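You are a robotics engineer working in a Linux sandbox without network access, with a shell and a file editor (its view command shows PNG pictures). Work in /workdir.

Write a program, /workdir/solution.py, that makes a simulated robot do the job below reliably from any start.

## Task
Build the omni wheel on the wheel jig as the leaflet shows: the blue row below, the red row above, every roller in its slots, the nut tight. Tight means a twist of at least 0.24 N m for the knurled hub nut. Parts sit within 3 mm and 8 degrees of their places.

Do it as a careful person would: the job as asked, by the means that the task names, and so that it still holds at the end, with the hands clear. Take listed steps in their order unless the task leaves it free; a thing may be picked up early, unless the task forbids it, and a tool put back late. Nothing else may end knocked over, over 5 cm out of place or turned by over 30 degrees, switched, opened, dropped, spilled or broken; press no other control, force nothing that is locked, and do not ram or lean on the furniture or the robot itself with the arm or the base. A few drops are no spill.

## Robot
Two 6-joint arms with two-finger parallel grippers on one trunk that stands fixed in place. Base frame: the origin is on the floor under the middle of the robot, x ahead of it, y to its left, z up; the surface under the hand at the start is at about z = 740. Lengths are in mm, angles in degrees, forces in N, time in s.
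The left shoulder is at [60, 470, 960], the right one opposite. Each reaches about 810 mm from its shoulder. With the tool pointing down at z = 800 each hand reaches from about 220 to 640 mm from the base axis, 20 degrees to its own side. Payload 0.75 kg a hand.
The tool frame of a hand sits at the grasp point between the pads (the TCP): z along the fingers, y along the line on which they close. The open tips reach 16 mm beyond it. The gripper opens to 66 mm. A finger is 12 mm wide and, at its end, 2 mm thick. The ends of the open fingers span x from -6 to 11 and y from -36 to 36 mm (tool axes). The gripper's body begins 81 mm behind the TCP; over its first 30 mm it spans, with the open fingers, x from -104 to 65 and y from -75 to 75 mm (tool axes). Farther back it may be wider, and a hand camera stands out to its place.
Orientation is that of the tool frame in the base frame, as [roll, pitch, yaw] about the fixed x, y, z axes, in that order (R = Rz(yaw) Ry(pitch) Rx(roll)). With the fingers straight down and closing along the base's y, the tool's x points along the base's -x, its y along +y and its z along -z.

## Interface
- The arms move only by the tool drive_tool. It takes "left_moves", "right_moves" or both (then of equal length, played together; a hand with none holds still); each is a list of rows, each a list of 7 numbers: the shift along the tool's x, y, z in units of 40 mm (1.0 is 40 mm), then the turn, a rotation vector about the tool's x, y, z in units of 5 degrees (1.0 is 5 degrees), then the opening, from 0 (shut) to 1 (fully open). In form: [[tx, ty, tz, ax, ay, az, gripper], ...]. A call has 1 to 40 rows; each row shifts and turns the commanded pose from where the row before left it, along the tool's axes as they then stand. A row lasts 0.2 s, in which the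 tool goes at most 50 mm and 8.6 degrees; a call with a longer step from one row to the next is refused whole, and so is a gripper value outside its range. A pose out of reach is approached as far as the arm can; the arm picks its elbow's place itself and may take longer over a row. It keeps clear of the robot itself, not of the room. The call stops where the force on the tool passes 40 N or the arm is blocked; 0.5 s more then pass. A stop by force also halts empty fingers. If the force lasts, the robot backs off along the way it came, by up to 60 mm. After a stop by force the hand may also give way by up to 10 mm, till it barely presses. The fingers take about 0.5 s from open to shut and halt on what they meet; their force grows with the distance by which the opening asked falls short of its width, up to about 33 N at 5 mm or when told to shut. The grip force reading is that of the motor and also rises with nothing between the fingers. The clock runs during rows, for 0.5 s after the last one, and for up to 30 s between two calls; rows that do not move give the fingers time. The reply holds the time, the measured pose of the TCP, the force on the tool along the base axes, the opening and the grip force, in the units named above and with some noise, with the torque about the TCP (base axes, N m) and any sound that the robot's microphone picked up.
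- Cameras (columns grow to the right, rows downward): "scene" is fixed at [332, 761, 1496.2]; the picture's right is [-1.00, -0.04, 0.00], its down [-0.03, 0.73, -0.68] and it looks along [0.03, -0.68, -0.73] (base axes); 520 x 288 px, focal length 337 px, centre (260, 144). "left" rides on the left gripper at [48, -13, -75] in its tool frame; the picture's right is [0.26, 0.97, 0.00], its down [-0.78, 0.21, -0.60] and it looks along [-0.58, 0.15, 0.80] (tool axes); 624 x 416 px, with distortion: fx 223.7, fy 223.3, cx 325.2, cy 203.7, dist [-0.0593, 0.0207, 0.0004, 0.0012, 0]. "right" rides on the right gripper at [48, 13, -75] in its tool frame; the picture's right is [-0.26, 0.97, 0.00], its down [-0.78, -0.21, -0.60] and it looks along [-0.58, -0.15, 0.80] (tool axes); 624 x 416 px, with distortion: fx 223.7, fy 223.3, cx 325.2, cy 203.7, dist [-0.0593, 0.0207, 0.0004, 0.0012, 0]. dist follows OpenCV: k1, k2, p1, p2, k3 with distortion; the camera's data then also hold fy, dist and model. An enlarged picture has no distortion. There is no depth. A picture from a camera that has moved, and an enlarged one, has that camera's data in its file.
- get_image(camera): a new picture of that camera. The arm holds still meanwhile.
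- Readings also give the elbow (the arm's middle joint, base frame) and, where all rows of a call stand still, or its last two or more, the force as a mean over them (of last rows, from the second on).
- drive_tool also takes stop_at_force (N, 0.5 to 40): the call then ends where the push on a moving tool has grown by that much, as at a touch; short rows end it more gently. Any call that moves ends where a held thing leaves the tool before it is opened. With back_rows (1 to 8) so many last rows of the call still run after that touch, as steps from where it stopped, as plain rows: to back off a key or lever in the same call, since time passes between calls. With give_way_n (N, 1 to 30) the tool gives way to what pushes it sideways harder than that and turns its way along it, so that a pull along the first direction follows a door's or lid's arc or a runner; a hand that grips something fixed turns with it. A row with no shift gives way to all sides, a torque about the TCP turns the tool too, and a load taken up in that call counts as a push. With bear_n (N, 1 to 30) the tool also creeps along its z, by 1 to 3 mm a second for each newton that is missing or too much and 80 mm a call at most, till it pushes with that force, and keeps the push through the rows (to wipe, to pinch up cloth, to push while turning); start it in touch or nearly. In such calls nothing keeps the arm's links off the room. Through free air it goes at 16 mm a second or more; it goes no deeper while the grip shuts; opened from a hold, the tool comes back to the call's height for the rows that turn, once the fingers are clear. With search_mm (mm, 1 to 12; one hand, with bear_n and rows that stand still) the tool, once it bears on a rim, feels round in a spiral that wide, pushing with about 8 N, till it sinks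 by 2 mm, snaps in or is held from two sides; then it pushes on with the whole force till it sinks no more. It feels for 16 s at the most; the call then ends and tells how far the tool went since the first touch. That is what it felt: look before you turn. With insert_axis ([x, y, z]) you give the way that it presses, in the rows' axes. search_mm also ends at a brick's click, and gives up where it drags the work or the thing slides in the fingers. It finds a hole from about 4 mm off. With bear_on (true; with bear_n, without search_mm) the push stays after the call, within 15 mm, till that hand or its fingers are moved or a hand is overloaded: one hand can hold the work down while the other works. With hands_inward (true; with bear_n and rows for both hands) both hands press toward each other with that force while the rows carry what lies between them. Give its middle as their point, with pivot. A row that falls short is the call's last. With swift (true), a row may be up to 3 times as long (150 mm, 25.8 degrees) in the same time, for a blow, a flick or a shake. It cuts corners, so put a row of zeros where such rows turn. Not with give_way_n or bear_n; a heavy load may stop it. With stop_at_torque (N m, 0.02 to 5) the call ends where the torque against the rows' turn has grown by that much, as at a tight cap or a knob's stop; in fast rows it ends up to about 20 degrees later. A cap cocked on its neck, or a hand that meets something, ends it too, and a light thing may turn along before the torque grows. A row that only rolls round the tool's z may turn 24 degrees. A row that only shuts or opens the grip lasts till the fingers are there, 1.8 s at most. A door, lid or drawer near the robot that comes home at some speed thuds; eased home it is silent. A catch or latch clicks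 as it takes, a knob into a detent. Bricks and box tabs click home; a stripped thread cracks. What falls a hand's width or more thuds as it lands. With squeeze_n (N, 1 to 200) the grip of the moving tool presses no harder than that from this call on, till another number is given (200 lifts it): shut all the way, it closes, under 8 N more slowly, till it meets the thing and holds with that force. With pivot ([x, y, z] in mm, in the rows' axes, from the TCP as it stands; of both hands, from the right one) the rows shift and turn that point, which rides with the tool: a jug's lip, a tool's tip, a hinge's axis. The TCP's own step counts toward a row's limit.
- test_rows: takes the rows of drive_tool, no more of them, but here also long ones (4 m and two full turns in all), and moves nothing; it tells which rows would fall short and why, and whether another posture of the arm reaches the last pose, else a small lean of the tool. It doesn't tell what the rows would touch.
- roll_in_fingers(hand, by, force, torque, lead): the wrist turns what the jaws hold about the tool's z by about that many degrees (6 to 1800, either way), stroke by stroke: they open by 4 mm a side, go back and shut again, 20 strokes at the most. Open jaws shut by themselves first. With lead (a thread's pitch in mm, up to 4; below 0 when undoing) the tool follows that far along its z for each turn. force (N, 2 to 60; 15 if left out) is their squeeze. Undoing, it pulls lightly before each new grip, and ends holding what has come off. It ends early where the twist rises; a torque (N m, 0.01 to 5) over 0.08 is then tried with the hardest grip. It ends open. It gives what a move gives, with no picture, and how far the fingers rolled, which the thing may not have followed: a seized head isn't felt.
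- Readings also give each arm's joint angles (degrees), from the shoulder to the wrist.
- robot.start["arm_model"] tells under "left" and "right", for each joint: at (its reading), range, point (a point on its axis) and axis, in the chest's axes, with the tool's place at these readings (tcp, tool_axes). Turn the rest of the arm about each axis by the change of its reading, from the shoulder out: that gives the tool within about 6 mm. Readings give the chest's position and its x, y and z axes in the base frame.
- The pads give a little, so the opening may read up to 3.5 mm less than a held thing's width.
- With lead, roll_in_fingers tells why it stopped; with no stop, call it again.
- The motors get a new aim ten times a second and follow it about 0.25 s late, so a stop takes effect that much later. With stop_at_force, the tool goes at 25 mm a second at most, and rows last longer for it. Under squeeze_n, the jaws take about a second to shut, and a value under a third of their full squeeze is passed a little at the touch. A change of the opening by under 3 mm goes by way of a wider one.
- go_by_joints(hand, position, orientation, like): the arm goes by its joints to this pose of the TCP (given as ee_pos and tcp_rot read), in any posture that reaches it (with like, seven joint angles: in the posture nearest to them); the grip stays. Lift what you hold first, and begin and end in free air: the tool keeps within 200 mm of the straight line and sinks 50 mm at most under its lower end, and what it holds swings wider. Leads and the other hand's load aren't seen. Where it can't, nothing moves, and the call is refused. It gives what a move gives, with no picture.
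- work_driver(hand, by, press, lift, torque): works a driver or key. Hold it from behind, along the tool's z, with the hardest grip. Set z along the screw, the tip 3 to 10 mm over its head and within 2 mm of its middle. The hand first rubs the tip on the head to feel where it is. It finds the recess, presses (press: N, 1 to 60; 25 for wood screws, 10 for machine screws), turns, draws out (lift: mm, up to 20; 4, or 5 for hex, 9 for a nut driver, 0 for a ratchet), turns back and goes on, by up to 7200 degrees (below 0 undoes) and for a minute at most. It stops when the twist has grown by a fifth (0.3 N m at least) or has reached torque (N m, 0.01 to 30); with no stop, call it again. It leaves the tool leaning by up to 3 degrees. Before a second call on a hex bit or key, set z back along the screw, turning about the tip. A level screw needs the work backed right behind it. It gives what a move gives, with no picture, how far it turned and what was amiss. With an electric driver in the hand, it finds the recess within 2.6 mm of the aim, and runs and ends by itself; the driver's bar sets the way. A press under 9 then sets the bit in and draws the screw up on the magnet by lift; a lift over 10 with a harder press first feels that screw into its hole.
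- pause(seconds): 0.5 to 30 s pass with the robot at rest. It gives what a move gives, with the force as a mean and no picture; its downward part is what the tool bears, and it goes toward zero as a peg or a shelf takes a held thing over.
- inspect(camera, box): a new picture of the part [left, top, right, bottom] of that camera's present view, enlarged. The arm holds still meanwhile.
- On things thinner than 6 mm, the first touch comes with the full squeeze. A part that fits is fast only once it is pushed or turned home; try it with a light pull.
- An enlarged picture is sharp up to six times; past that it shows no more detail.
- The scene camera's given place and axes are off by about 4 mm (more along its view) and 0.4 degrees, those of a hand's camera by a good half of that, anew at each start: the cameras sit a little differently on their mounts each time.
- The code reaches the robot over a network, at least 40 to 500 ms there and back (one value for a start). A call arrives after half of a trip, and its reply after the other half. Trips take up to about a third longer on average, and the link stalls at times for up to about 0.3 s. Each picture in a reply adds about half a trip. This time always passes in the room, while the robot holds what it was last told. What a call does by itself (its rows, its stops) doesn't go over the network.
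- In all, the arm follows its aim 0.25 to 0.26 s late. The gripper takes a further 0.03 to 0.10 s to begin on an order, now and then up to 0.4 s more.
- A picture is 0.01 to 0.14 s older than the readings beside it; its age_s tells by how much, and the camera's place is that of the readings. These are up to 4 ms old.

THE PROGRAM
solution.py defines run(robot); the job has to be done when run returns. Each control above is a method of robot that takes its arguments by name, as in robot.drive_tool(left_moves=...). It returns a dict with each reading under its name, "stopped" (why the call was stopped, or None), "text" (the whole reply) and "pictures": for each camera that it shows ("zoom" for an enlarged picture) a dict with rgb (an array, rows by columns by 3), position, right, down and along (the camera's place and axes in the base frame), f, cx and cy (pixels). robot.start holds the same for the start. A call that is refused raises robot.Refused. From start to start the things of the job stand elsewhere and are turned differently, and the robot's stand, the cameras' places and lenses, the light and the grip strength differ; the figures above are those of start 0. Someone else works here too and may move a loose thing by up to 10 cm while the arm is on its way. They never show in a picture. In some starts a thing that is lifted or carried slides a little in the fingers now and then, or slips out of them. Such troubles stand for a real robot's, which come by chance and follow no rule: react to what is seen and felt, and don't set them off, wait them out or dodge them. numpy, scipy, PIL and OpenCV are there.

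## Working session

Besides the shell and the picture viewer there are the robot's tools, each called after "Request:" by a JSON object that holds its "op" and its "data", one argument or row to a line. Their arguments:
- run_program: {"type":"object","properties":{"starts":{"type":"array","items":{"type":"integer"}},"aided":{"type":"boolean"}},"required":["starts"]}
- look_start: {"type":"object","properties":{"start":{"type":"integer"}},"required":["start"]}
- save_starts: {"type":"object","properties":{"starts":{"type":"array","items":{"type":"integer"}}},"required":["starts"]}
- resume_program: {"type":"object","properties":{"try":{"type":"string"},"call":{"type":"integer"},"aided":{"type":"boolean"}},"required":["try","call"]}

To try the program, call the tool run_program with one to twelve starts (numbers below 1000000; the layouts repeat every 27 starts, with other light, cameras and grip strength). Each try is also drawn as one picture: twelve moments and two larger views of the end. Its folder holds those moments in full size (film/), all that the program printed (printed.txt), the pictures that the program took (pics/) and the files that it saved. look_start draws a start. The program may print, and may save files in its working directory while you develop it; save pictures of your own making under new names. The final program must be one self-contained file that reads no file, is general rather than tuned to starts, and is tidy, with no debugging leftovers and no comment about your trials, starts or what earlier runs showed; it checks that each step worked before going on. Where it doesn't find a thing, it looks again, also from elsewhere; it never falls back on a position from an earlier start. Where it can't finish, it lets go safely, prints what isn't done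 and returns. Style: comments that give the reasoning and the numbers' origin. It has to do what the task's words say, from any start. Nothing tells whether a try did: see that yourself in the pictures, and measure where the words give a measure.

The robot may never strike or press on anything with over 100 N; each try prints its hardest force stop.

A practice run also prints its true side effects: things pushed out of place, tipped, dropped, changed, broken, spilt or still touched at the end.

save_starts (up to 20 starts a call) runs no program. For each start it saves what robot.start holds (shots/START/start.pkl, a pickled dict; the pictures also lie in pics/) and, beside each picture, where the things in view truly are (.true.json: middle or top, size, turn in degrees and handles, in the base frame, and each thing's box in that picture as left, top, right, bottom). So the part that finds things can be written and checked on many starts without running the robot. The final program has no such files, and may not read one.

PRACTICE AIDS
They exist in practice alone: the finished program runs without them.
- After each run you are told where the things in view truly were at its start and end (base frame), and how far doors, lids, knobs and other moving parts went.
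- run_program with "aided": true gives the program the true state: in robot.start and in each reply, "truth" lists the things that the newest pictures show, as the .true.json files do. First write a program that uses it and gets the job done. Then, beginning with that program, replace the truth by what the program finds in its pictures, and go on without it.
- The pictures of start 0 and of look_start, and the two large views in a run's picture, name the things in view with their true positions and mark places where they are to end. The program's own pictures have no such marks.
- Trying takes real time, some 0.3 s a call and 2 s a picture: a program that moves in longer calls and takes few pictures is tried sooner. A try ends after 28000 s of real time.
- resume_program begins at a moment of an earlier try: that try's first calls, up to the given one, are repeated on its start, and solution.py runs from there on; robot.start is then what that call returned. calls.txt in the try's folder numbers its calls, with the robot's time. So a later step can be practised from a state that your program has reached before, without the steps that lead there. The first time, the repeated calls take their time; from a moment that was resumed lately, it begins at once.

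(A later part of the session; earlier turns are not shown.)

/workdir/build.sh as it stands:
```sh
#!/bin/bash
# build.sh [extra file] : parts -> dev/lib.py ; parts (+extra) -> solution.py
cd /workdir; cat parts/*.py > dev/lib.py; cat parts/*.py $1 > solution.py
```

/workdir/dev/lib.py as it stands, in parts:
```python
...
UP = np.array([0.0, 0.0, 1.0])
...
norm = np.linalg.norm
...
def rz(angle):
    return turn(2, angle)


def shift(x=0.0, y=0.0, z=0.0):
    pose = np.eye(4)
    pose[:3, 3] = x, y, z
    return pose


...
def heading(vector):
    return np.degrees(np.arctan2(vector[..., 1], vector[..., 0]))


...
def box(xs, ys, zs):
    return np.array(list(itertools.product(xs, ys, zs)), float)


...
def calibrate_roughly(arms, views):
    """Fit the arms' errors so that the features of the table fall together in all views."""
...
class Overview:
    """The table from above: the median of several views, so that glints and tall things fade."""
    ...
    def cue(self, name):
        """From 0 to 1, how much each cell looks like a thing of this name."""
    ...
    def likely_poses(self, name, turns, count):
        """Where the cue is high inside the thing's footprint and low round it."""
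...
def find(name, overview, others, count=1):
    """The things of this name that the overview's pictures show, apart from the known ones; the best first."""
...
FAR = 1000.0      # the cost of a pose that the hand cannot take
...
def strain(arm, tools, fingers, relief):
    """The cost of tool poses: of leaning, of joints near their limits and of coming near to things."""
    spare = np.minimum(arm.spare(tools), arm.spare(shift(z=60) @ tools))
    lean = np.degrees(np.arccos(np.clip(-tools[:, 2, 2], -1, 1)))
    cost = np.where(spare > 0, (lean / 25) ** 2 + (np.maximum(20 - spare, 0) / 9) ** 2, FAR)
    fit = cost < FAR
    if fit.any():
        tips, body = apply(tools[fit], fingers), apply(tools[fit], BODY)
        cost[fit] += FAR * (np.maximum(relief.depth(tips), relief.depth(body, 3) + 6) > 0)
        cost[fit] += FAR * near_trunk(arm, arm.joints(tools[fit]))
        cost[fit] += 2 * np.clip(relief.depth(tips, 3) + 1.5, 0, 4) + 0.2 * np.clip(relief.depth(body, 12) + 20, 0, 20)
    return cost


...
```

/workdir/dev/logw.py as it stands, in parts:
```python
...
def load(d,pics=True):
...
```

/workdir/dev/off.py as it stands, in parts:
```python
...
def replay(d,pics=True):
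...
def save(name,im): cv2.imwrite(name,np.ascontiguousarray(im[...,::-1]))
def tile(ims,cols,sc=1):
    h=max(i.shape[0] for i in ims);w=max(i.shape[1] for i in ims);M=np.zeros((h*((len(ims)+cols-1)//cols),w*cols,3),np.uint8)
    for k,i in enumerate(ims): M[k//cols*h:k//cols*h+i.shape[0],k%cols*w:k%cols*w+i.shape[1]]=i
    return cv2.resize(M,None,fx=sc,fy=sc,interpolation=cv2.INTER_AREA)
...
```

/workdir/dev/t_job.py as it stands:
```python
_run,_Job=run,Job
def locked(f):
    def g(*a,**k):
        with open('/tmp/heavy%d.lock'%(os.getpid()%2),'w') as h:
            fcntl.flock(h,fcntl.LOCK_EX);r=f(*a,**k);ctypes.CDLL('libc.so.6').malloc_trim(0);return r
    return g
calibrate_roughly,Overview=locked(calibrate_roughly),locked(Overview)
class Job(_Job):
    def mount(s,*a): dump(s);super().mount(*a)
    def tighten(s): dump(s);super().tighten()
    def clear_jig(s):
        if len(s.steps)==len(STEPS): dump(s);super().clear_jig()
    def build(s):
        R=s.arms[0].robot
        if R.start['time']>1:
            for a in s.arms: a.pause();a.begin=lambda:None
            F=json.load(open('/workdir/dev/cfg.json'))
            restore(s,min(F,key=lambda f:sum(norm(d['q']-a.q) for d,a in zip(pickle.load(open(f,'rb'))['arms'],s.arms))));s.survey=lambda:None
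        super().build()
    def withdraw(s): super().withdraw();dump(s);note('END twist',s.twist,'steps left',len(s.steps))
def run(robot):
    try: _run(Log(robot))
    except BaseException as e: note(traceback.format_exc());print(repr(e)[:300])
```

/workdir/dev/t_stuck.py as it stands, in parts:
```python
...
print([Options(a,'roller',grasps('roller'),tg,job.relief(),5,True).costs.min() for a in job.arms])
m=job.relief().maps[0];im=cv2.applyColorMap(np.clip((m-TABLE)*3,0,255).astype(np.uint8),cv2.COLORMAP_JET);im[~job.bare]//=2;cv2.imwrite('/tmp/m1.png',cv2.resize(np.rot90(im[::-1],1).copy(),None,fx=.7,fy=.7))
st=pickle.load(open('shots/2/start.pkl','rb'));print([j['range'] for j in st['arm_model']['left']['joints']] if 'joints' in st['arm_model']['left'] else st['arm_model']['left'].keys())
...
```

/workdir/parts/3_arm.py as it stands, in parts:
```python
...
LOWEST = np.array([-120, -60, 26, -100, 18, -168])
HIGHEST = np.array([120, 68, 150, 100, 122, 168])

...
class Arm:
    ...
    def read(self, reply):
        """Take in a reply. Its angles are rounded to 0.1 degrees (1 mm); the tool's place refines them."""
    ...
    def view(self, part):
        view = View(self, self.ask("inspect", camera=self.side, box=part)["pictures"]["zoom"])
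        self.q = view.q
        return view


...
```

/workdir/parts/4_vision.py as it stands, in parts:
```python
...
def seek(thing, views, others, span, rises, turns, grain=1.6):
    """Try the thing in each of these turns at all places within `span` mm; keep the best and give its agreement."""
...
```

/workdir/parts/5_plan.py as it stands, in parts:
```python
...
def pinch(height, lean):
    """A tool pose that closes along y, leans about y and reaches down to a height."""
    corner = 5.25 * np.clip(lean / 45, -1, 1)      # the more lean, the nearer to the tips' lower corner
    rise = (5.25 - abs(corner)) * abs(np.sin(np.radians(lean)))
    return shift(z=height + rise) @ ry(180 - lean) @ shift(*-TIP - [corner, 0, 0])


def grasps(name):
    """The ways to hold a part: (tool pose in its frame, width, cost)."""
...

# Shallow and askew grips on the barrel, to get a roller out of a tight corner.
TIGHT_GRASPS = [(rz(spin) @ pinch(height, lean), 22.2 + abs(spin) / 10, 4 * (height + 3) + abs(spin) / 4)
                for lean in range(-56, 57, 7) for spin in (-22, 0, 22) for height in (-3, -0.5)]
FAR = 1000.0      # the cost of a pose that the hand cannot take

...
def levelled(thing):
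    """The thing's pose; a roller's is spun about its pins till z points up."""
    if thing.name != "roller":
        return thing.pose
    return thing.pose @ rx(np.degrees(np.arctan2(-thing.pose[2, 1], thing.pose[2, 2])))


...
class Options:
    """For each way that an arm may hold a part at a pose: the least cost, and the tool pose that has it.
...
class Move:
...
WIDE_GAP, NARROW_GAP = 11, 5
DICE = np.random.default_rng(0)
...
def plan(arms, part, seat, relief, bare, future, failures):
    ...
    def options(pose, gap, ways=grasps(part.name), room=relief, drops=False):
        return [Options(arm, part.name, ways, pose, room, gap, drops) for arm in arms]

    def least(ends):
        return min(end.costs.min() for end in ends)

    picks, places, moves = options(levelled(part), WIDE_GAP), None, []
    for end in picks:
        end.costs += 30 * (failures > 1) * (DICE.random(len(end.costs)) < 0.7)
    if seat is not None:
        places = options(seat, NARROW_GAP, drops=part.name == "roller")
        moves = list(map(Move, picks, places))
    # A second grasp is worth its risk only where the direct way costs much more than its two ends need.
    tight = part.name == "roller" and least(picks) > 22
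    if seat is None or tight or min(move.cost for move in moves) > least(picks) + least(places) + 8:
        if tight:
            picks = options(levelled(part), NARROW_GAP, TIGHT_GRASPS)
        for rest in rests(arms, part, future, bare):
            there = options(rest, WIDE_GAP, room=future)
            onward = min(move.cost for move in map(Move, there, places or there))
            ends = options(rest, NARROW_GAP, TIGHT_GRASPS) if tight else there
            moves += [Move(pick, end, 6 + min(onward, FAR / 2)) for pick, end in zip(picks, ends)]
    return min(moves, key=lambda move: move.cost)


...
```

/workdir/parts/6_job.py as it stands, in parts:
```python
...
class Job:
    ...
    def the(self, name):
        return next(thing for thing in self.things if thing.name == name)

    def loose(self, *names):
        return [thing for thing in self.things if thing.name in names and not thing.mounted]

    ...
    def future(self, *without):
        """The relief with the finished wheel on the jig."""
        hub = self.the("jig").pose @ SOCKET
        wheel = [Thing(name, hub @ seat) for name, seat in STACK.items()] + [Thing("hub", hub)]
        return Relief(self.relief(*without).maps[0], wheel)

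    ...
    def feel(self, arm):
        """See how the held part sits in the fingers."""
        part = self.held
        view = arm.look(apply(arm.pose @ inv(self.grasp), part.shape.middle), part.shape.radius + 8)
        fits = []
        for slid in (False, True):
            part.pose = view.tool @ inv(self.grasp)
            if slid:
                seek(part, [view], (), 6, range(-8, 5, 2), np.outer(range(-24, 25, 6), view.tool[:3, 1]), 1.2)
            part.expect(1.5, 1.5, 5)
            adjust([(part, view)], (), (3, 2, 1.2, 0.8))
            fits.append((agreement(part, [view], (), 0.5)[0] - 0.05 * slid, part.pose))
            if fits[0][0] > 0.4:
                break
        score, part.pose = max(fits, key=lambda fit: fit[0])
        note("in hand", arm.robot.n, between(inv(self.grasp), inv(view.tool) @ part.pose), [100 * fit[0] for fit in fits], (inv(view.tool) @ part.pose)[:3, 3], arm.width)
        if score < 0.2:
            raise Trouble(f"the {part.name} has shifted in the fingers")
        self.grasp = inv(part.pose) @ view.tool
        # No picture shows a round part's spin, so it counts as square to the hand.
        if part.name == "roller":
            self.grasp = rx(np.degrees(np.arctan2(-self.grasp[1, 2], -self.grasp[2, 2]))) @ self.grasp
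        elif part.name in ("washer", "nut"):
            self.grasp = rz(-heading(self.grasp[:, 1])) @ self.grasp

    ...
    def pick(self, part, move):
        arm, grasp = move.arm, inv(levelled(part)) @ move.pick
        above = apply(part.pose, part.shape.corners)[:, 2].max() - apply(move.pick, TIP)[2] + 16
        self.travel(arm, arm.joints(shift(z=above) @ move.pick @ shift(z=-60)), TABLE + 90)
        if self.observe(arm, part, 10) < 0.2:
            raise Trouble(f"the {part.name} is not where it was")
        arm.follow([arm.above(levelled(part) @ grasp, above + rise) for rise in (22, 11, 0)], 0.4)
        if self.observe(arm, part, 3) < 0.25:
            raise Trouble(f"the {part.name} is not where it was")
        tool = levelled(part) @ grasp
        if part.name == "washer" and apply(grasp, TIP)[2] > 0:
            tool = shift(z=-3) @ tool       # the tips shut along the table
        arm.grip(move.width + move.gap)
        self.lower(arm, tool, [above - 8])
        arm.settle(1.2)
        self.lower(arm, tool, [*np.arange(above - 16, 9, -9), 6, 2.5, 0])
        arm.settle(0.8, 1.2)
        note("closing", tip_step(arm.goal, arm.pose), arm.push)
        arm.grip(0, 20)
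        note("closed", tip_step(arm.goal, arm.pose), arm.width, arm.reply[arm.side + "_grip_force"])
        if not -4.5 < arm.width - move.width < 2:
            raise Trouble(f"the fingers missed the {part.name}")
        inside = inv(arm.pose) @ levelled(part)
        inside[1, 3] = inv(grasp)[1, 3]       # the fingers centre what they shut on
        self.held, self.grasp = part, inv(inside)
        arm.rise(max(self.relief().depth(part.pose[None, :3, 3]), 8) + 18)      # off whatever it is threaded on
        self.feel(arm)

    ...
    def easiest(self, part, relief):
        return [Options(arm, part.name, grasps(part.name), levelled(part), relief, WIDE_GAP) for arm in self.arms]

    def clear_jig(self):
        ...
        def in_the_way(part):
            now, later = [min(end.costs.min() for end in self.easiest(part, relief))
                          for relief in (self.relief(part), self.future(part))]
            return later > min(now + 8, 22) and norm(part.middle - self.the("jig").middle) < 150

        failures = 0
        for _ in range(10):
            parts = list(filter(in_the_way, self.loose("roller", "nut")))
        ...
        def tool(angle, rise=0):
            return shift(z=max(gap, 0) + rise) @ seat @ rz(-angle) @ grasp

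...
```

```bash
cd /workdir && cat > /tmp/p.py <<'E'
def sub(f,a,b):
    s=open(f).read();assert s.count(a)==1,(f,a,s.count(a));open(f,'w').write(s.replace(a,b))
P='parts/5_plan.py';J='parts/6_job.py';A='parts/3_arm.py';V='parts/4_vision.py'
E
cp /tmp/p.py dev/ed.py; cat > /tmp/p.py <<'E'
exec(open('/workdir/dev/ed.py').read())
sub(A,"HIGHEST = np.array([120, 68,","HIGHEST = np.array([120, 70,")
sub(P,'''# Shallow and askew grips on the barrel, to get a roller out of a tight corner.
TIGHT_GRASPS = [(rz(spin) @ pinch(height, lean), 22.2 + abs(spin) / 10, 4 * (height + 3) + abs(spin) / 4)
                for lean in range(-56, 57, 7) for spin in (-22, 0, 22) for height in (-3, -0.5)]
''','''# Shallow and askew grips, to fetch a roller from a tight corner or from the end of the arm's reach.
TIGHT_GRASPS = [(rz(spin) @ pinch(height, lean), width, 3 * (height + 3) + abs(spin) / 4)
                for spin, width in ((0, 22.2), (-20, 24), (20, 24), (-40, 29), (40, 29), (-65, 33), (65, 33))
                for lean in range(-54, 55, 6) for height in (-3, -0.5)]
''')
sub(P,'''            picks = options(levelled(part), NARROW_GAP, TIGHT_GRASPS)
''','''            costs = np.min([end.costs for end in options(levelled(part), NARROW_GAP + 2, TIGHT_GRASPS)], 0)
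            ways = [TIGHT_GRASPS[way] for way in np.argsort(costs + chance(len(costs)))[:6]]
            picks = options(levelled(part), NARROW_GAP + 2, ways)
''')
sub(P,"options(rest, NARROW_GAP, TIGHT_GRASPS) if","options(rest, NARROW_GAP, picks[0].ways) if")
sub(P,"        end.costs += 30 * (failures > 1) * (DICE.random(len(end.costs)) < 0.7)\n","        end.costs += chance(len(end.costs))\n")
sub(P,'''        return min(end.costs.min() for end in ends)

''','''        return min(end.costs.min() for end in ends)

    def chance(count):
        return 30 * (failures > 1) * (DICE.random(count) < 0.7)

''')
sub(J,'''                seek(part, [view], (), 6, range(-8, 5, 2), np.outer(range(-24, 25, 6), view.tool[:3, 1]), 1.2)
''','''                turns = box(range(-24, 25, 6), range(-45, 46, 9) if part.name == "roller" else [0], [0])
                seek(part, [view], (), 6, range(-8, 5, 2), turns[:, :2] @ [view.tool[:3, 1], UP], 1.2)
''')
sub(J,'''        if not -4.5 < arm.width - move.width < 2:
''','''        # A roller that is taken askew may turn till the fingers have its barrel or its pins.
        if not (18 < arm.width < 37 if part.name == "roller" else -4.5 < arm.width - move.width < 2):
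''')
sub(J,'''            now, later = [min(end.costs.min() for end in self.easiest(part, relief))
                          for relief in (self.relief(part), self.future(part))]
            return later > min(now + 8, 22) and norm(part.middle - self.the("jig").middle) < 150

        failures = 0
''','''            now, later = [min(end.costs.min() for end in self.easiest(part, relief)) for relief in reliefs]
            return later > now + 8 or later > 22 and norm(part.middle - self.the("jig").middle) < 180

        small = self.loose("roller", "nut")
        failures, reliefs = 0, (self.relief(*small), self.future(*small))
''')
E
python3 /tmp/p.py; ./build.sh "dev/t_common.py dev/t_job.py"; cat > /tmp/q.py <<'E'
import sys;sys.path.insert(0,'/workdir/dev')
from off import *
job=Job(None);a=job.arms[0];R=job.relief()
for e in (0,-1.5,-3):
  a.errors[1]=e
  for d in (690,700,710,720,730):
    o=[]
    for h in range(0,91,15):
        p=shift(60+d,470,751)@rz(h);c=Options(a,'roller',grasps('roller'),p,R,11).costs.min();O=Options(a,'roller',TIGHT_GRASPS,p,R,7);o.append('%3.0f/%3.0f(%2.0f)'%(min(c,999),min(999,O.costs.min()),O.ways[O.costs.argmin()][1]))
    print(e,d,*o)
E
time OMP_NUM_THREADS=1 python3 /tmp/q.py; python3 -c "
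import pickle,glob
for f in glob.glob('dev/found*.pkl'): print([e[:6].round(1) for e in pickle.load(open(f,'rb'))[0]])"
```

```text
0 690  10/  4(22)  10/  4(22)  10/  4(22)   9/  4(22)   6/  4(22)   4/  6(22)   4/  7(22)
0 700  11/  5(22)  11/  4(22)  11/  5(22)  12/  5(22)   7/  6(22)   5/  8(22)   5/  9(22)
0 710  12/  5(22)  11/  6(22)  12/  5(22)  13/  6(22)   8/  8(22)   6/ 12(24)   6/ 14(22)
0 720  13/  7(22)  13/  6(22)  13/  6(22) 999/  7(22)  12/ 12(24)   7/ 15(22)   7/ 16(22)
0 730  14/  8(22)  14/  8(22)  16/  8(22) 999/ 11(22) 999/ 15(24)   9/ 18(22)   8/ 24(33)
-1.5 690  11/  4(22)  10/  4(22)  10/  4(22)   9/  4(22)   6/  5(22)   5/  7(22)   4/  7(22)
-1.5 700  11/  5(22)  11/  5(22)  11/  5(22)  13/  5(22)   8/  6(22)   6/  8(22)   5/ 13(22)
-1.5 710  12/  6(22)  12/  6(22)  12/  6(22)  14/  6(22)   9/  9(22)   7/ 14(22)   6/ 14(22)
-1.5 720  13/  7(22)  13/  7(22)  14/  7(22) 999/  8(22) 999/ 13(24)   8/ 17(22)   7/ 17(22)
-1.5 730  17/  8(22)  15/  9(22)  19/  9(22) 999/ 13(24) 999/ 18(24) 999/ 22(29) 999/ 28(33)
-3 690  11/  5(22)  11/  5(22)  11/  5(22)  12/  5(22)   7/  6(22)   5/  8(22)   5/  8(22)
-3 700  12/  6(22)  12/  6(22)  12/  6(22)  13/  6(22)   8/  7(22)   6/ 12(24)   6/ 14(22)
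-3 710  13/  7(22)  13/  7(22)  13/  7(22) 999/  7(22)  12/ 10(22)   7/ 15(22)   7/ 16(22)
-3 720  14/  9(22)  14/  8(22)  15/  8(22) 999/ 11(22) 999/ 13(24)   9/ 17(22)   8/ 24(33)
-3 730 999/999(22) 999/ 25(24) 999/ 18(22) 999/ 19(22) 999/999(22) 999/ 32(33) 999/999(22)
[array([ 1.5,  0.4,  0.1, -4.2,  0.6, -0.2]), array([-0.9, -0.7,  0.6,  2.9,  0.4, -0.8])]
[array([ 0.3, -0.3,  0.7,  0.4, -0. , -1.3]), array([ 0.5, -0.3, -0.1, -0.1, -1.2,  0.4])]
[array([-0.6,  0.8, -0.7,  1.2, -1.1,  0.6]), array([ 1.3,  0.2, -0.2, -4.4, -0.5,  4.7])]
[array([-0.6, -0.2, -0. ,  3.3,  2.3, -1.7]), array([ 0.2,  0.1,  0.6,  0.9, -0.9,  0.3])]
[array([ 0.1, -0.2,  0.2,  1.1,  0.3,  2.6]), array([ 0.1,  0.1, -0.5,  0.6, -0.9, -2.9])]
[array([-2.3,  0.4, -0.9,  5.2, -2.7, -2. ]), array([-0.9, -1. , -0.1,  0.7, -0.2, -3. ])]
[array([ 0.6, -0.7, -0.1, -2.2, -0. ,  0.3]), array([-0.6, -0.2,  0.3,  0.9,  0.3, -5.3])]
[array([ 0.8,  0.3,  0.1, -3.5, -1. ,  1.5]), array([-0.1, -0.2,  0.4, -1.3,  0.8, -3.1])]
real	0m13.320s
user	0m13.270s
sys	0m0.048s
```

```bash
cd /workdir && cat > /tmp/p.py <<'E'
exec(open('/workdir/dev/ed.py').read())
sub(P,"(np.maximum(20 - spare, 0) / 9) ** 2, FAR)","(np.maximum(20 - spare, 0) / 9) ** 2 + 4 * np.maximum(1.5 - spare, 0), FAR)")
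E
python3 /tmp/p.py; ./build.sh "dev/t_common.py dev/t_job.py"; export OMP_NUM_THREADS=1; (timeout 500 python3 dev/t_dry.py 2 > /tmp/d1.txt 2>&1 & timeout 500 python3 dev/t_dry.py 1 > /tmp/d2.txt 2>&1; wait); cut -c1-330 /tmp/d1.txt /tmp/d2.txt | uniq -c | head -50; free -m
```

```text
      1 doubtful roller [472.45  92.26 761.17] 0.355303582457109
      1 == stroke 782 left 4.18 240 0.26
      1 2 rL10* rL20* rL6* hL0 bL0 rL2 rL3 rL2 rL3 rL4 rL6 bL0 rL0 rR8* rL2 rR10* rL4 rR8* rL2 rR26* rL2 rR8* rL2 rR9 rL0 wL1 nL0 calls 948 sim 2344 cpu 61 mem 388 0.37002914482233845
      1 doubtful roller [544.07 175.71 761.46] 0.3679547730389855
      1 doubtful roller [493.56  93.94 761.06] 0.34324596348617437
      1 == stroke 759 left 4.25 240 0.26
      1 1 rL24* rL6* rL11* hL0 bL0 rL2 rL2 rL3 rL2 rL3 rL2 bL0 rL0 rL19 rR14* rL4 rR8* rL2 rR26* rL3 rR8* rL2 rR9 rL0 wL1 nL0 calls 925 sim 2286 cpu 57 mem 392 0.3693201629748388
               total        used        free      shared  buff/cache   available
Mem:            3984         334        3452          13         426        3650
Swap:              0           0           0
```

Request:
{"op": "run_program", "data": {
  "starts": [0,1,2,3,5,8,9,17]
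}}

```text
start 0: the program ran to its end; ended at 2931 s after 1644 calls; force stops 0; side effects: none; picture: runs/023_start0/film.png
truly, at the start (base frame, mm): hexagon hub middle [304.0, 281.0, 776.0], turned -166.0 degrees; blue slotted disc middle [404.0, 200.0, 758.0], turned -85.0 degrees; blue cover disc middle [440.0, 376.0, 755.0], turned -154.0 degrees; rubber roller middle [335.0, -189.0, 751.0], turned 13.0 degrees; rubber roller middle [325.0, -128.0, 751.0], turned 175.0 degrees; rubber roller middle [591.0, -306.0, 751.0], turned 108.0 degrees; rubber roller middle [647.0, -282.0, 751.0], turned -150.0 degrees; rubber roller middle [442.0, -306.0, 751.0], turned -109.0 degrees; rubber roller middle [531.0, -40.0, 751.0], turned -123.0 degrees; red slotted disc middle [530.0, 194.0, 758.0], turned -74.0 degrees; red cover disc middle [594.0, 377.0, 751.0], turned 30.0 degrees; rubber roller middle [616.0, -158.0, 751.0], turned 43.0 degrees; rubber roller middle [445.0, 103.0, 751.0], turned -87.0 degrees; rubber roller middle [299.0, 91.0, 751.0], turned 63.0 degrees; rubber roller middle [617.0, -47.0, 751.0], turned -172.0 degrees; rubber roller middle [720.0, -237.0, 751.0], turned 82.0 degrees
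truly, at the end (base frame, mm): hexagon hub middle [510.0, 45.0, 804.0], turned -89.0 degrees; blue slotted disc middle [510.0, 45.0, 784.0], turned 151.0 degrees; blue cover disc middle [510.0, 45.0, 815.0], turned 91.0 degrees; rubber roller middle [335.0, -189.0, 751.0], turned 13.0 degrees; rubber roller middle [544.0, 64.0, 787.0], turned 20.0 degrees; rubber roller middle [509.0, 84.0, 788.0], turned 91.0 degrees; rubber roller middle [647.0, -282.0, 751.0], turned -150.0 degrees; rubber roller middle [477.0, 24.0, 785.0], turned -152.0 degrees; rubber roller middle [531.0, -40.0, 751.0], turned -123.0 degrees; red slotted disc middle [530.0, 194.0, 758.0], turned -74.0 degrees; red cover disc middle [594.0, 377.0, 751.0], turned 30.0 degrees; rubber roller middle [616.0, -158.0, 751.0], turned 43.0 degrees; rubber roller middle [516.0, 22.0, 798.0], turned -96.0 degrees; rubber roller middle [512.0, 6.0, 784.0], turned 91.0 degrees; rubber roller middle [476.0, 63.0, 787.0], turned 149.0 degrees; rubber roller middle [524.0, -194.0, 759.0], turned -124.0 degrees
Looking again: the roller is not in its seat.
Looking again: the blue cover is not in its seat.
Looking again: the blue cover is not in its seat.
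Looking again: the blue cover is not in its seat.
Looking again: the left arm fell short.
Looking again: the blue cover is not in its seat.
Looking again: the blue cover is not in its seat.
Looking again: the blue cover is not in its seat.
Looking again: the blue cover is not in its seat.
Looking again: the blue cover is not in its seat.
Looking again: the blue cover is not in its seat.
Looking again: stopped in row 4 (left hand): the held thing left the tool; the commanded pose is now the measured one.
Looking again: the blue cover is not in its seat.
Not done, as the blue cover does not go into its seat. Still lacking: blue cover, red disc, roller, roller, roller, roller, roller, roller, red cover, washer, nut, tightening the nut.

start 1: the program ran to its end; ended at 2339 s after 1252 calls; force stops 0; side effects: none; picture: runs/023_start1/film.png
truly, at the start (base frame, mm): hexagon hub middle [289.0, 6.0, 776.0], turned -33.0 degrees; blue slotted disc middle [419.0, 289.0, 758.0], turned -82.0 degrees; blue cover disc middle [445.0, 470.0, 754.0], turned -84.0 degrees; rubber roller middle [299.0, 230.0, 751.0], turned 46.0 degrees; rubber roller middle [473.0, -194.0, 751.0], turned -96.0 degrees; rubber roller middle [620.0, -73.0, 751.0], turned 111.0 degrees; rubber roller middle [440.0, 196.0, 751.0], turned -47.0 degrees; rubber roller middle [608.0, 158.0, 751.0], turned 44.0 degrees; rubber roller middle [654.0, -238.0, 751.0], turned -8.0 degrees; red slotted disc middle [545.0, 289.0, 758.0], turned -71.0 degrees; red cover disc middle [612.0, 479.0, 748.0], turned 131.0 degrees; rubber roller middle [516.0, 8.0, 759.0], turned -90.0 degrees; rubber roller middle [407.0, 39.0, 759.0], turned -179.0 degrees; rubber roller middle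 [492.0, 99.0, 761.0], turned 109.0 degrees; rubber roller middle [612.0, 91.0, 751.0], turned -126.0 degrees; rubber roller middle [543.0, 181.0, 761.0], turned 76.0 degrees
truly, at the end (base frame, mm): hexagon hub middle [510.0, 145.0, 804.0], turned -32.0 degrees; blue slotted disc middle [510.0, 145.0, 783.0], turned 27.0 degrees; blue cover disc middle [510.0, 146.0, 795.0], turned -152.0 degrees; rubber roller middle [543.0, 124.0, 785.0], turned 147.0 degrees; rubber roller middle [472.0, 148.0, 810.0], turned 177.0 degrees; rubber roller middle [493.0, 180.0, 810.0], turned 117.0 degrees; rubber roller middle [475.0, 128.0, 785.0], turned -153.0 degrees; rubber roller middle [527.0, 110.0, 810.0], turned 117.0 degrees; rubber roller middle [489.0, 113.0, 810.0], turned -124.0 degrees; red slotted disc middle [510.0, 145.0, 808.0], turned 177.0 degrees; red cover disc middle [510.0, 145.0, 820.0], turned -3.0 degrees; rubber roller middle [549.0, 142.0, 810.0], turned -3.0 degrees; rubber roller middle [545.0, 162.0, 785.0], turned 28.0 degrees; rubber roller middle [512.0, 184.0, 785.0], turned 88.0 degrees; rubber roller middle [532.0, 178.0, 810.0], turned 57.0 degrees; rubber roller middle [477.0, 166.0, 785.0], turned -32.0 degrees
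The wheel is built; the nut took a twist of 0.41 N m.

start 2: the program ran to its end; ended at 986 s after 522 calls; force stops 0; side effects: none; picture: runs/023_start2/film.png
truly, at the start (base frame, mm): hexagon hub middle [374.0, 177.0, 776.0], turned -81.0 degrees; blue slotted disc middle [389.0, 277.0, 758.0], turned -77.0 degrees; blue cover disc middle [344.0, 453.0, 754.0], turned -60.0 degrees; rubber roller middle [621.0, 18.0, 751.0], turned 2.0 degrees; rubber roller middle [416.0, 120.0, 751.0], turned -83.0 degrees; rubber roller middle [320.0, -127.0, 751.0], turned -178.0 degrees; rubber roller middle [309.0, -177.0, 751.0], turned -108.0 degrees; rubber roller middle [294.0, 163.0, 751.0], turned 95.0 degrees; rubber roller middle [627.0, 109.0, 751.0], turned 158.0 degrees; red slotted disc middle [515.0, 287.0, 758.0], turned -66.0 degrees; red cover disc middle [581.0, 445.0, 748.0], turned -20.0 degrees; rubber roller middle [495.0, 28.0, 761.0], turned -22.0 degrees; rubber roller middle [629.0, -203.0, 751.0], turned 8.0 degrees; rubber roller middle [437.0, -204.0, 751.0], turned 152.0 degrees; rubber roller middle [650.0, -114.0, 751.0], turned -68.0 degrees; rubber roller middle [472.0, 95.0, 761.0], turned -78.0 degrees
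truly, at the end (base frame, mm): hexagon hub middle [507.0, 147.0, 807.0], turned -60.0 degrees; blue slotted disc middle [389.0, 277.0, 758.0], turned -77.0 degrees; blue cover disc middle [344.0, 453.0, 754.0], turned -60.0 degrees; rubber roller middle [351.0, -67.0, 751.0], turned 50.0 degrees; rubber roller middle [416.0, 120.0, 751.0], turned -83.0 degrees; rubber roller middle [320.0, -127.0, 751.0], turned -178.0 degrees; rubber roller middle [309.0, -177.0, 751.0], turned -108.0 degrees; rubber roller middle [294.0, 163.0, 751.0], turned 95.0 degrees; rubber roller middle [394.0, 76.0, 751.0], turned 10.0 degrees; red slotted disc middle [515.0, 287.0, 758.0], turned -66.0 degrees; red cover disc middle [581.0, 445.0, 748.0], turned -20.0 degrees; rubber roller middle [495.0, 28.0, 761.0], turned -22.0 degrees; rubber roller middle [437.0, -204.0, 751.0], turned 152.0 degrees; rubber roller middle [650.0, -114.0, 751.0], turned -68.0 degrees; rubber roller middle [350.0, 12.0, 751.0], turned 90.0 degrees; rubber roller middle [453.0, -132.0, 759.0], turned 12.0 degrees
Looking again: the hub is not in its seat.
Not done, as no hub is to be seen. Still lacking: hub, blue disc, roller, roller, roller, roller, roller, roller, blue cover, red disc, roller, roller, roller, roller, roller, roller, red cover, washer, nut, tightening the nut.

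start 3: the program ran to its end; ended at 2532 s after 1363 calls; force stops 0; side effects: none; picture: runs/023_start3/film.png
truly, at the start (base frame, mm): hexagon hub middle [359.0, -133.0, 776.0], turned -74.0 degrees; blue slotted disc middle [436.0, 205.0, 758.0], turned -88.0 degrees; blue cover disc middle [331.0, 323.0, 748.0], turned -11.0 degrees; rubber roller middle [492.0, 7.0, 761.0], turned 180.0 degrees; rubber roller middle [640.0, -249.0, 751.0], turned -162.0 degrees; rubber roller middle [600.0, 102.0, 751.0], turned 64.0 degrees; rubber roller middle [450.0, -295.0, 751.0], turned -143.0 degrees; rubber roller middle [543.0, -5.0, 761.0], turned -144.0 degrees; rubber roller middle [362.0, -229.0, 751.0], turned 124.0 degrees; red slotted disc middle [561.0, 191.0, 758.0], turned -77.0 degrees; red cover disc middle [502.0, 381.0, 751.0], turned 157.0 degrees; rubber roller middle [609.0, -107.0, 751.0], turned -65.0 degrees; rubber roller middle [585.0, -305.0, 751.0], turned -139.0 degrees; rubber roller middle [611.0, -53.0, 751.0], turned -166.0 degrees; rubber roller middle [412.0, -203.0, 759.0], turned 134.0 degrees; rubber roller middle [324.0, -17.0, 751.0], turned 160.0 degrees
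truly, at the end (base frame, mm): hexagon hub middle [510.0, 45.0, 804.0], turned -33.0 degrees; blue slotted disc middle [510.0, 45.0, 783.0], turned -33.0 degrees; blue cover disc middle [510.0, 45.0, 795.0], turned 87.0 degrees; rubber roller middle [475.0, 28.0, 785.0], turned -153.0 degrees; rubber roller middle [490.0, 12.0, 810.0], turned -123.0 degrees; rubber roller middle [511.0, 84.0, 785.0], turned -93.0 degrees; rubber roller middle [544.0, 64.0, 785.0], turned 27.0 degrees; rubber roller middle [529.0, 11.0, 810.0], turned 117.0 degrees; rubber roller middle [532.0, 77.0, 810.0], turned -123.0 degrees; red slotted disc middle [510.0, 45.0, 808.0], turned -63.0 degrees; red cover disc middle [510.0, 45.0, 820.0], turned -3.0 degrees; rubber roller middle [492.0, 79.0, 810.0], turned -63.0 degrees; rubber roller middle [472.0, 46.0, 810.0], turned -3.0 degrees; rubber roller middle [549.0, 42.0, 810.0], turned 177.0 degrees; rubber roller middle [477.0, 66.0, 785.0], turned -33.0 degrees; brass hub washer middle [510.0, 45.0, 830.0], turned 18.0 degrees
truly, parts that move: white mailer left front ear turns from 90 (shut) to 0 (open) degrees: -0 at the start, -0 to -0 on the way, -0 at the end; white mailer left inner wall turns from 90 (shut) to 0 (open) degrees: 0 at the start, 0 to 0 on the way, 0 at the end; white mailer left wall top turns from 90 (shut) to 0 (open) degrees: 0 at the start, 0 to 0 on the way, 0 at the end
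Looking again: the hub is not where it was.
Looking again: the red cover is not in its seat.
The wheel is built; the nut took a twist of 0.44 N m.

start 5: the program ran to its end; ended at 2714 s after 1463 calls; force stops 0; side effects: none; picture: runs/023_start5/film.png
truly, at the start (base frame, mm): hexagon hub middle [297.0, 145.0, 776.0], turned 3.0 degrees; blue slotted disc middle [423.0, 87.0, 758.0], turned -80.0 degrees; blue cover disc middle [345.0, 268.0, 748.0], turned -49.0 degrees; rubber roller middle [551.0, -71.0, 761.0], turned 103.0 degrees; rubber roller middle [386.0, -25.0, 751.0], turned -46.0 degrees; rubber roller middle [529.0, -123.0, 751.0], turned -5.0 degrees; rubber roller middle [337.0, -141.0, 751.0], turned 163.0 degrees; rubber roller middle [416.0, -383.0, 751.0], turned -109.0 degrees; rubber roller middle [638.0, -336.0, 751.0], turned 128.0 degrees; red slotted disc middle [549.0, 91.0, 758.0], turned -69.0 degrees; red cover disc middle [583.0, 276.0, 751.0], turned 75.0 degrees; rubber roller middle [538.0, -382.0, 751.0], turned -77.0 degrees; rubber roller middle [618.0, -114.0, 751.0], turned -169.0 degrees; rubber roller middle [277.0, -191.0, 751.0], turned -9.0 degrees; rubber roller middle [352.0, -202.0, 751.0], turned -107.0 degrees; rubber roller middle [406.0, -102.0, 751.0], turned -96.0 degrees
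truly, at the end (base frame, mm): hexagon hub middle [510.0, -55.0, 804.0], turned -93.0 degrees; blue slotted disc middle [510.0, -55.0, 783.0], turned -93.0 degrees; blue cover disc middle [510.0, -55.0, 795.0], turned -153.0 degrees; rubber roller middle [490.0, -88.0, 810.0], turned -123.0 degrees; rubber roller middle [507.0, -94.0, 785.0], turned 87.0 degrees; rubber roller middle [476.0, -74.0, 785.0], turned -153.0 degrees; rubber roller middle [542.0, -77.0, 785.0], turned 147.0 degrees; red slotted disc middle [510.0, -55.0, 808.0], turned -123.0 degrees; red cover disc middle [510.0, -55.0, 820.0], turned -3.0 degrees; rubber roller middle [549.0, -57.0, 810.0], turned -3.0 degrees; rubber roller middle [527.0, -90.0, 810.0], turned 117.0 degrees; rubber roller middle [471.0, -54.0, 810.0], turned -3.0 degrees; rubber roller middle [492.0, -21.0, 810.0], turned 117.0 degrees; rubber roller middle [477.0, -34.0, 785.0], turned -32.0 degrees; rubber roller middle [530.0, -22.0, 810.0], turned -123.0 degrees; brass hub washer middle [510.0, -55.0, 830.0], turned -63.0 degrees
Looking again: the roller is not where it was.
Looking again: the roller is not where it was.
The wheel is built; the nut took a twist of 0.34 N m.

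start 8: the program ran to its end; ended at 2650 s after 1469 calls; force stops 0; side effects: none; picture: runs/023_start8/film.png
truly, at the start (base frame, mm): hexagon hub middle [464.0, 41.0, 776.0], turned 164.0 degrees; blue slotted disc middle [483.0, 245.0, 758.0], turned -76.0 degrees; blue cover disc middle [406.0, 382.0, 754.0], turned 65.0 degrees; rubber roller middle [602.0, 67.0, 761.0], turned 14.0 degrees; rubber roller middle [586.0, -268.0, 751.0], turned -57.0 degrees; rubber roller middle [560.0, -174.0, 759.0], turned -106.0 degrees; rubber roller middle [383.0, 132.0, 751.0], turned 28.0 degrees; rubber roller middle [601.0, 121.0, 761.0], turned -165.0 degrees; rubber roller middle [470.0, -178.0, 761.0], turned 173.0 degrees; red slotted disc middle [608.0, 258.0, 758.0], turned -65.0 degrees; red cover disc middle [639.0, 423.0, 754.0], turned 111.0 degrees; rubber roller middle [414.0, -87.0, 751.0], turned -174.0 degrees; rubber roller middle [678.0, -167.0, 751.0], turned -128.0 degrees; rubber roller middle [464.0, 144.0, 751.0], turned -137.0 degrees; rubber roller middle [341.0, -211.0, 751.0], turned -180.0 degrees; rubber roller middle [470.0, -21.0, 759.0], turned 90.0 degrees
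truly, at the end (base frame, mm): hexagon hub middle [560.0, 95.0, 804.0], turned 147.0 degrees; blue slotted disc middle [560.0, 95.0, 783.0], turned -31.0 degrees; blue cover disc middle [560.0, 95.0, 795.0], turned -91.0 degrees; rubber roller middle [527.0, 115.0, 785.0], turned 149.0 degrees; rubber roller middle [599.0, 93.0, 810.0], turned -3.0 degrees; rubber roller middle [521.0, 96.0, 810.0], turned 177.0 degrees; rubber roller middle [526.0, 77.0, 785.0], turned -151.0 degrees; rubber roller middle [560.0, 134.0, 785.0], turned 89.0 degrees; rubber roller middle [538.0, 62.0, 810.0], turned -123.0 degrees; red slotted disc middle [560.0, 95.0, 808.0], turned -63.0 degrees; red cover disc middle [560.0, 95.0, 820.0], turned 57.0 degrees; rubber roller middle [594.0, 114.0, 785.0], turned -151.0 degrees; rubber roller middle [577.0, 60.0, 810.0], turned 117.0 degrees; rubber roller middle [560.0, 56.0, 785.0], turned -91.0 degrees; rubber roller middle [543.0, 130.0, 810.0], turned 117.0 degrees; rubber roller middle [582.0, 127.0, 810.0], turned 57.0 degrees
Looking again: the roller is not where it was.
Looking again: the red cover is not in its seat.
The wheel is built; the nut took a twist of 0.37 N m.

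start 9: the program ran to its end; ended at 2547 s after 1332 calls; force stops 0; side effects: none; picture: runs/023_start9/film.png
truly, at the start (base frame, mm): hexagon hub middle [311.0, 88.0, 776.0], turned -92.0 degrees; blue slotted disc middle [426.0, 209.0, 758.0], turned -78.0 degrees; blue cover disc middle [442.0, 394.0, 754.0], turned 85.0 degrees; rubber roller middle [612.0, 59.0, 751.0], turned -174.0 degrees; rubber roller middle [553.0, -309.0, 751.0], turned 145.0 degrees; rubber roller middle [371.0, 41.0, 751.0], turned -58.0 degrees; rubber roller middle [480.0, -204.0, 759.0], turned 178.0 degrees; rubber roller middle [662.0, -274.0, 751.0], turned -42.0 degrees; rubber roller middle [436.0, -156.0, 759.0], turned -40.0 degrees; red slotted disc middle [552.0, 217.0, 758.0], turned -67.0 degrees; red cover disc middle [593.0, 370.0, 754.0], turned -34.0 degrees; rubber roller middle [619.0, -14.0, 751.0], turned 20.0 degrees; rubber roller middle [320.0, -284.0, 751.0], turned -63.0 degrees; rubber roller middle [312.0, -80.0, 751.0], turned 126.0 degrees; rubber roller middle [429.0, -280.0, 751.0], turned -161.0 degrees; rubber roller middle [616.0, -211.0, 751.0], turned -163.0 degrees
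truly, at the end (base frame, mm): hexagon hub middle [510.0, 45.0, 804.0], turned 27.0 degrees; blue slotted disc middle [510.0, 45.0, 783.0], turned -33.0 degrees; blue cover disc middle [510.0, 45.0, 795.0], turned -33.0 degrees; rubber roller middle [512.0, 84.0, 785.0], turned 87.0 degrees; rubber roller middle [489.0, 13.0, 810.0], turned 58.0 degrees; rubber roller middle [478.0, 67.0, 785.0], turned -33.0 degrees; rubber roller middle [545.0, 63.0, 785.0], turned 27.0 degrees; rubber roller middle [529.0, 12.0, 810.0], turned -62.0 degrees; rubber roller middle [490.0, 79.0, 810.0], turned -62.0 degrees; red slotted disc middle [510.0, 45.0, 808.0], turned -2.0 degrees; red cover disc middle [510.0, 45.0, 820.0], turned -122.0 degrees; rubber roller middle [476.0, 28.0, 785.0], turned 27.0 degrees; rubber roller middle [471.0, 47.0, 810.0], turned 179.0 degrees; rubber roller middle [509.0, 7.0, 785.0], turned -93.0 degrees; rubber roller middle [530.0, 79.0, 810.0], turned -121.0 degrees; rubber roller middle [549.0, 45.0, 810.0], turned 178.0 degrees
Looking again: stopped in row 11 (left hand): the held thing left the tool; the commanded pose is now the measured one.
Looking again: the red cover is not in its seat.
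The wheel is built; the nut took a twist of 0.39 N m.

start 17: the program ran to its end; ended at 668 s after 319 calls; force stops 0; side effects: none; picture: runs/023_start17/film.png
truly, at the start (base frame, mm): hexagon hub middle [347.0, 326.0, 776.0], turned 21.0 degrees; blue slotted disc middle [461.0, 246.0, 758.0], turned -87.0 degrees; blue cover disc middle [472.0, 372.0, 760.0], turned -106.0 degrees; rubber roller middle [599.0, 55.0, 761.0], turned 145.0 degrees; rubber roller middle [677.0, -150.0, 751.0], turned 53.0 degrees; rubber roller middle [417.0, -99.0, 751.0], turned 11.0 degrees; rubber roller middle [362.0, 229.0, 751.0], turned 169.0 degrees; rubber roller middle [457.0, 157.0, 751.0], turned 169.0 degrees; rubber roller middle [456.0, -28.0, 759.0], turned 156.0 degrees; red slotted disc middle [587.0, 236.0, 758.0], turned -76.0 degrees; red cover disc middle [641.0, 436.0, 748.0], turned -2.0 degrees; rubber roller middle [513.0, -76.0, 759.0], turned -1.0 degrees; rubber roller middle [332.0, 42.0, 751.0], turned 78.0 degrees; rubber roller middle [349.0, -173.0, 751.0], turned -138.0 degrees; rubber roller middle [658.0, 60.0, 751.0], turned 127.0 degrees; rubber roller middle [649.0, -267.0, 751.0], turned 105.0 degrees
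truly, at the end (base frame, mm): hexagon hub middle [347.0, 326.0, 776.0], turned 21.0 degrees; blue slotted disc middle [461.0, 246.0, 758.0], turned -87.0 degrees; blue cover disc middle [472.0, 372.0, 760.0], turned -106.0 degrees; rubber roller middle [599.0, 55.0, 761.0], turned 145.0 degrees; rubber roller middle [417.0, -99.0, 751.0], turned 11.0 degrees; rubber roller middle [362.0, 229.0, 751.0], turned 169.0 degrees; rubber roller middle [457.0, 157.0, 751.0], turned 169.0 degrees; rubber roller middle [456.0, -28.0, 759.0], turned 156.0 degrees; red slotted disc middle [587.0, 236.0, 758.0], turned -76.0 degrees; red cover disc middle [641.0, 436.0, 748.0], turned -2.0 degrees; rubber roller middle [513.0, -76.0, 759.0], turned -1.0 degrees; rubber roller middle [332.0, 42.0, 751.0], turned 78.0 degrees; rubber roller middle [349.0, -173.0, 751.0], turned -138.0 degrees; rubber roller middle [658.0, 60.0, 751.0], turned 127.0 degrees; rubber roller middle [649.0, -267.0, 751.0], turned 105.0 degrees; rubber roller middle [496.0, -244.0, 751.0], turned -144.0 degrees
Not done, as the jig and the discs are not to be seen. Still lacking: hub, blue disc, roller, roller, roller, roller, roller, roller, blue cover, red disc, roller, roller, roller, roller, roller, roller, red cover, washer, nut, tightening the nut.
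TypeError("'bool' object is not subscriptable")
```

```bash
cd /workdir; for s in 0 1 2 3 5 8 9 17; do tail -n 2 runs/023_start$s/notes.txt; done; cat runs/023_start17/notes.txt | head -40; grep -n "STATE 0" runs/023_start2/notes.txt; sed -n '/== plan.*hub/,$p' runs/023_start2/notes.txt
```

```text
#### STATE 8 call 1644 wall 1885 cpu 97 mem 385
END twist 0 steps left 11
#### STATE 19 call 1252 wall 1736 cpu 78 mem 384
END twist 0.41 steps left 0
#### STATE 0 call 522 wall 636 cpu 51 mem 384
END twist 0 steps left 19
#### STATE 19 call 1363 wall 1922 cpu 75 mem 385
END twist 0.44 steps left 0
#### STATE 19 call 1463 wall 2169 cpu 120 mem 920
END twist 0.34 steps left 0
#### STATE 19 call 1469 wall 2055 cpu 87 mem 385
END twist 0.37 steps left 0
#### STATE 19 call 1332 wall 1943 cpu 71 mem 386
END twist 0.39 steps left 0
TypeError: 'bool' object is not subscriptable

found tray [541.3 -96.3 742.7] 0.78
found board [529.4 306.8 750.9] 0.29
found blue cover [471.7 374.7 761.0] 0.56
found blue disc [461.4 249.1 758.1] 0.51
found red cover [641.2 439.3 746.3] 0.50
found red disc [586.9 238.6 758.2] 0.48
found tray [540.6 -95.0 741.8] 0.82
found board [528.1 306.9 750.1] 0.39
found blue cover [470.7 374.8 759.7] 0.66
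found blue disc [460.3 249.3 756.8] 0.57
found red disc [585.7 239.0 756.9] 0.56
found red cover [639.3 439.2 746.3] 0.51
found tray [540.7 -95.0 741.8] 0.83
found board [528.4 307.0 749.7] 0.44
found blue cover [471.0 375.1 759.6] 0.67
found blue disc [460.6 249.4 756.8] 0.60
found red disc [586.2 239.1 756.7] 0.55
found red cover [640.0 439.6 746.0] 0.50
Traceback (most recent call last):
  File "solution.py", line 1619, in run
    try: _run(Log(robot))
         ~~~~^^^^^^^^^^^^
  File "solution.py", line 1572, in run
    job.withdraw()
    ~~~~~~~~~~~~^^
  File "solution.py", line 1617, in withdraw
    def withdraw(s): super().withdraw();dump(s);note('END twist',s.twist,'steps left',len(s.steps))
                                        ~~~~^^^
  File "solution.py", line 1587, in dump
    clutter=job.clutter[::2,::2].astype(np.int16),bare=job.bare[::2,::2],working=job.working and job.working.side)
                                                       ~~~~~~~~^^^^^^^^^
TypeError: 'bool' object is not subscriptable

24:#### STATE 0 call 116 wall 202 cpu 25 mem 384
82:#### STATE 0 call 211 wall 323 cpu 37 mem 384
109:#### STATE 0 call 522 wall 636 cpu 51 mem 384
== plan 211 hub [374.2 175.5 776.1] left 0.00 22 True [0.3 0.3]
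saw 214 hub [-0.5 -0.2 -0.1 -0.1 0.4 -0.2] 0.59
saw 216 hub [-0.0 0.1 -0.0 0.1 -0.0 0.2] 0.56
  at 38.00 [0.9 -1.0 -0.2 1.0] [-1.2 -1.2] 0.99
  at 30.00 [0.1 -0.2 0.1 2.1] [-0.8 -0.7] 1.81
  at 21.00 [-1.0 1.7 0.1 -2.2] [0.1 -0.0] -0.27
  at 12.00 [-0.8 1.6 0.1 0.1] [0.2 0.1] 0.11
  at 6 [1.9 -1.0 0.1 1.8] [-0.4 -0.6] 1.59
  at 2.50 [0.1 0.1 -0.2 -0.5] [-0.0 0.0] 0.91
  at 0 [-0.1 -0.1 -0.1 1.3] [-0.1 0.1] 1.93
closing [-0.0 -0.4 -0.2 -0.4] 1.47
closed [-0.5 -0.2 -0.1 -1.4] 21.40 17.90
in hand 229 [-0.4 0.1 0.2 0.1 0.1 -0.2] [43.1] [3.0 0.1 57.3] 21.40
goal cost 0.00 0
in hand 233 [-0.1 -0.0 0.1 -0.0 0.0 0.4] [53.0] [2.9 0.1 57.5] 21.40
  at 17.03 [0.7 -0.3 -0.3 2.9] [-0.5 -0.8] 0.86
  at 13.03 [-0.8 0.8 0.0 -1.0] [-0.1 -0.2] 0.26
  at 10.03 [0.3 0.0 0.0 1.4] [-0.3 -0.4] 0.93
  at 5.01 [0.9 -0.7 0.1 1.6] [-0.4 -0.5] 1.79
  at 0.00 [1.5 -0.8 0.1 6.2] [-0.6 -0.6] 4.54
releasing [1.5 -0.8 0.1 6.2] [-0.6 -0.6] 4.54
examined 250 hub [510.9 142.2 804.1] 0.08 3
TROUBLE 250 the hub is not in its seat [490.8 178.3 908.7]
examined 279 hub [503.3 146.2 805.6] 0.27 3
examined 405 hub [503.3 146.2 805.3] 0.27 3
examined 516 hub [502.4 147.9 807.0] 0.24 3
#### STATE 0 call 522 wall 636 cpu 51 mem 384
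END twist 0 steps left 19
```

```bash
cd /workdir && cat > /tmp/q.py <<'E'
import sys;sys.path.insert(0,'/workdir/dev')
from off import *
arms,views,L=replay('runs/023_start17',range(160));views=views[:48];print(calibrate_roughly(arms,views));O=Overview(views[::2])
for p in O.likely_poses('jig',np.arange(0,90,3),8): print(p[:2,3],heading(p[:,0]))
for t in find('jig',O,[]): print(t.middle,t.score)
save('/tmp/m1.png',tile([np.rot90(O.rgb[::-1]),np.rot90((O.cue('jig')*255).astype(np.uint8)[::-1,:,None].repeat(3,2))],1,1.3))
E
rm -f /tmp/m1.png; OMP_NUM_THREADS=1 python3 /tmp/q.py
```

```text
(764, np.float64(1.4676144117681642))
[240. 506.] 3.0000000000000004
[ 240. -168.] 0.0
[240. 342.] 6.000000000000001
[558. 106.] 0.0
[500. 556.] 0.0
[240. -92.] 0.0
[242. 178.] 3.0000000000000004
[ 240. -244.] 0.0
```

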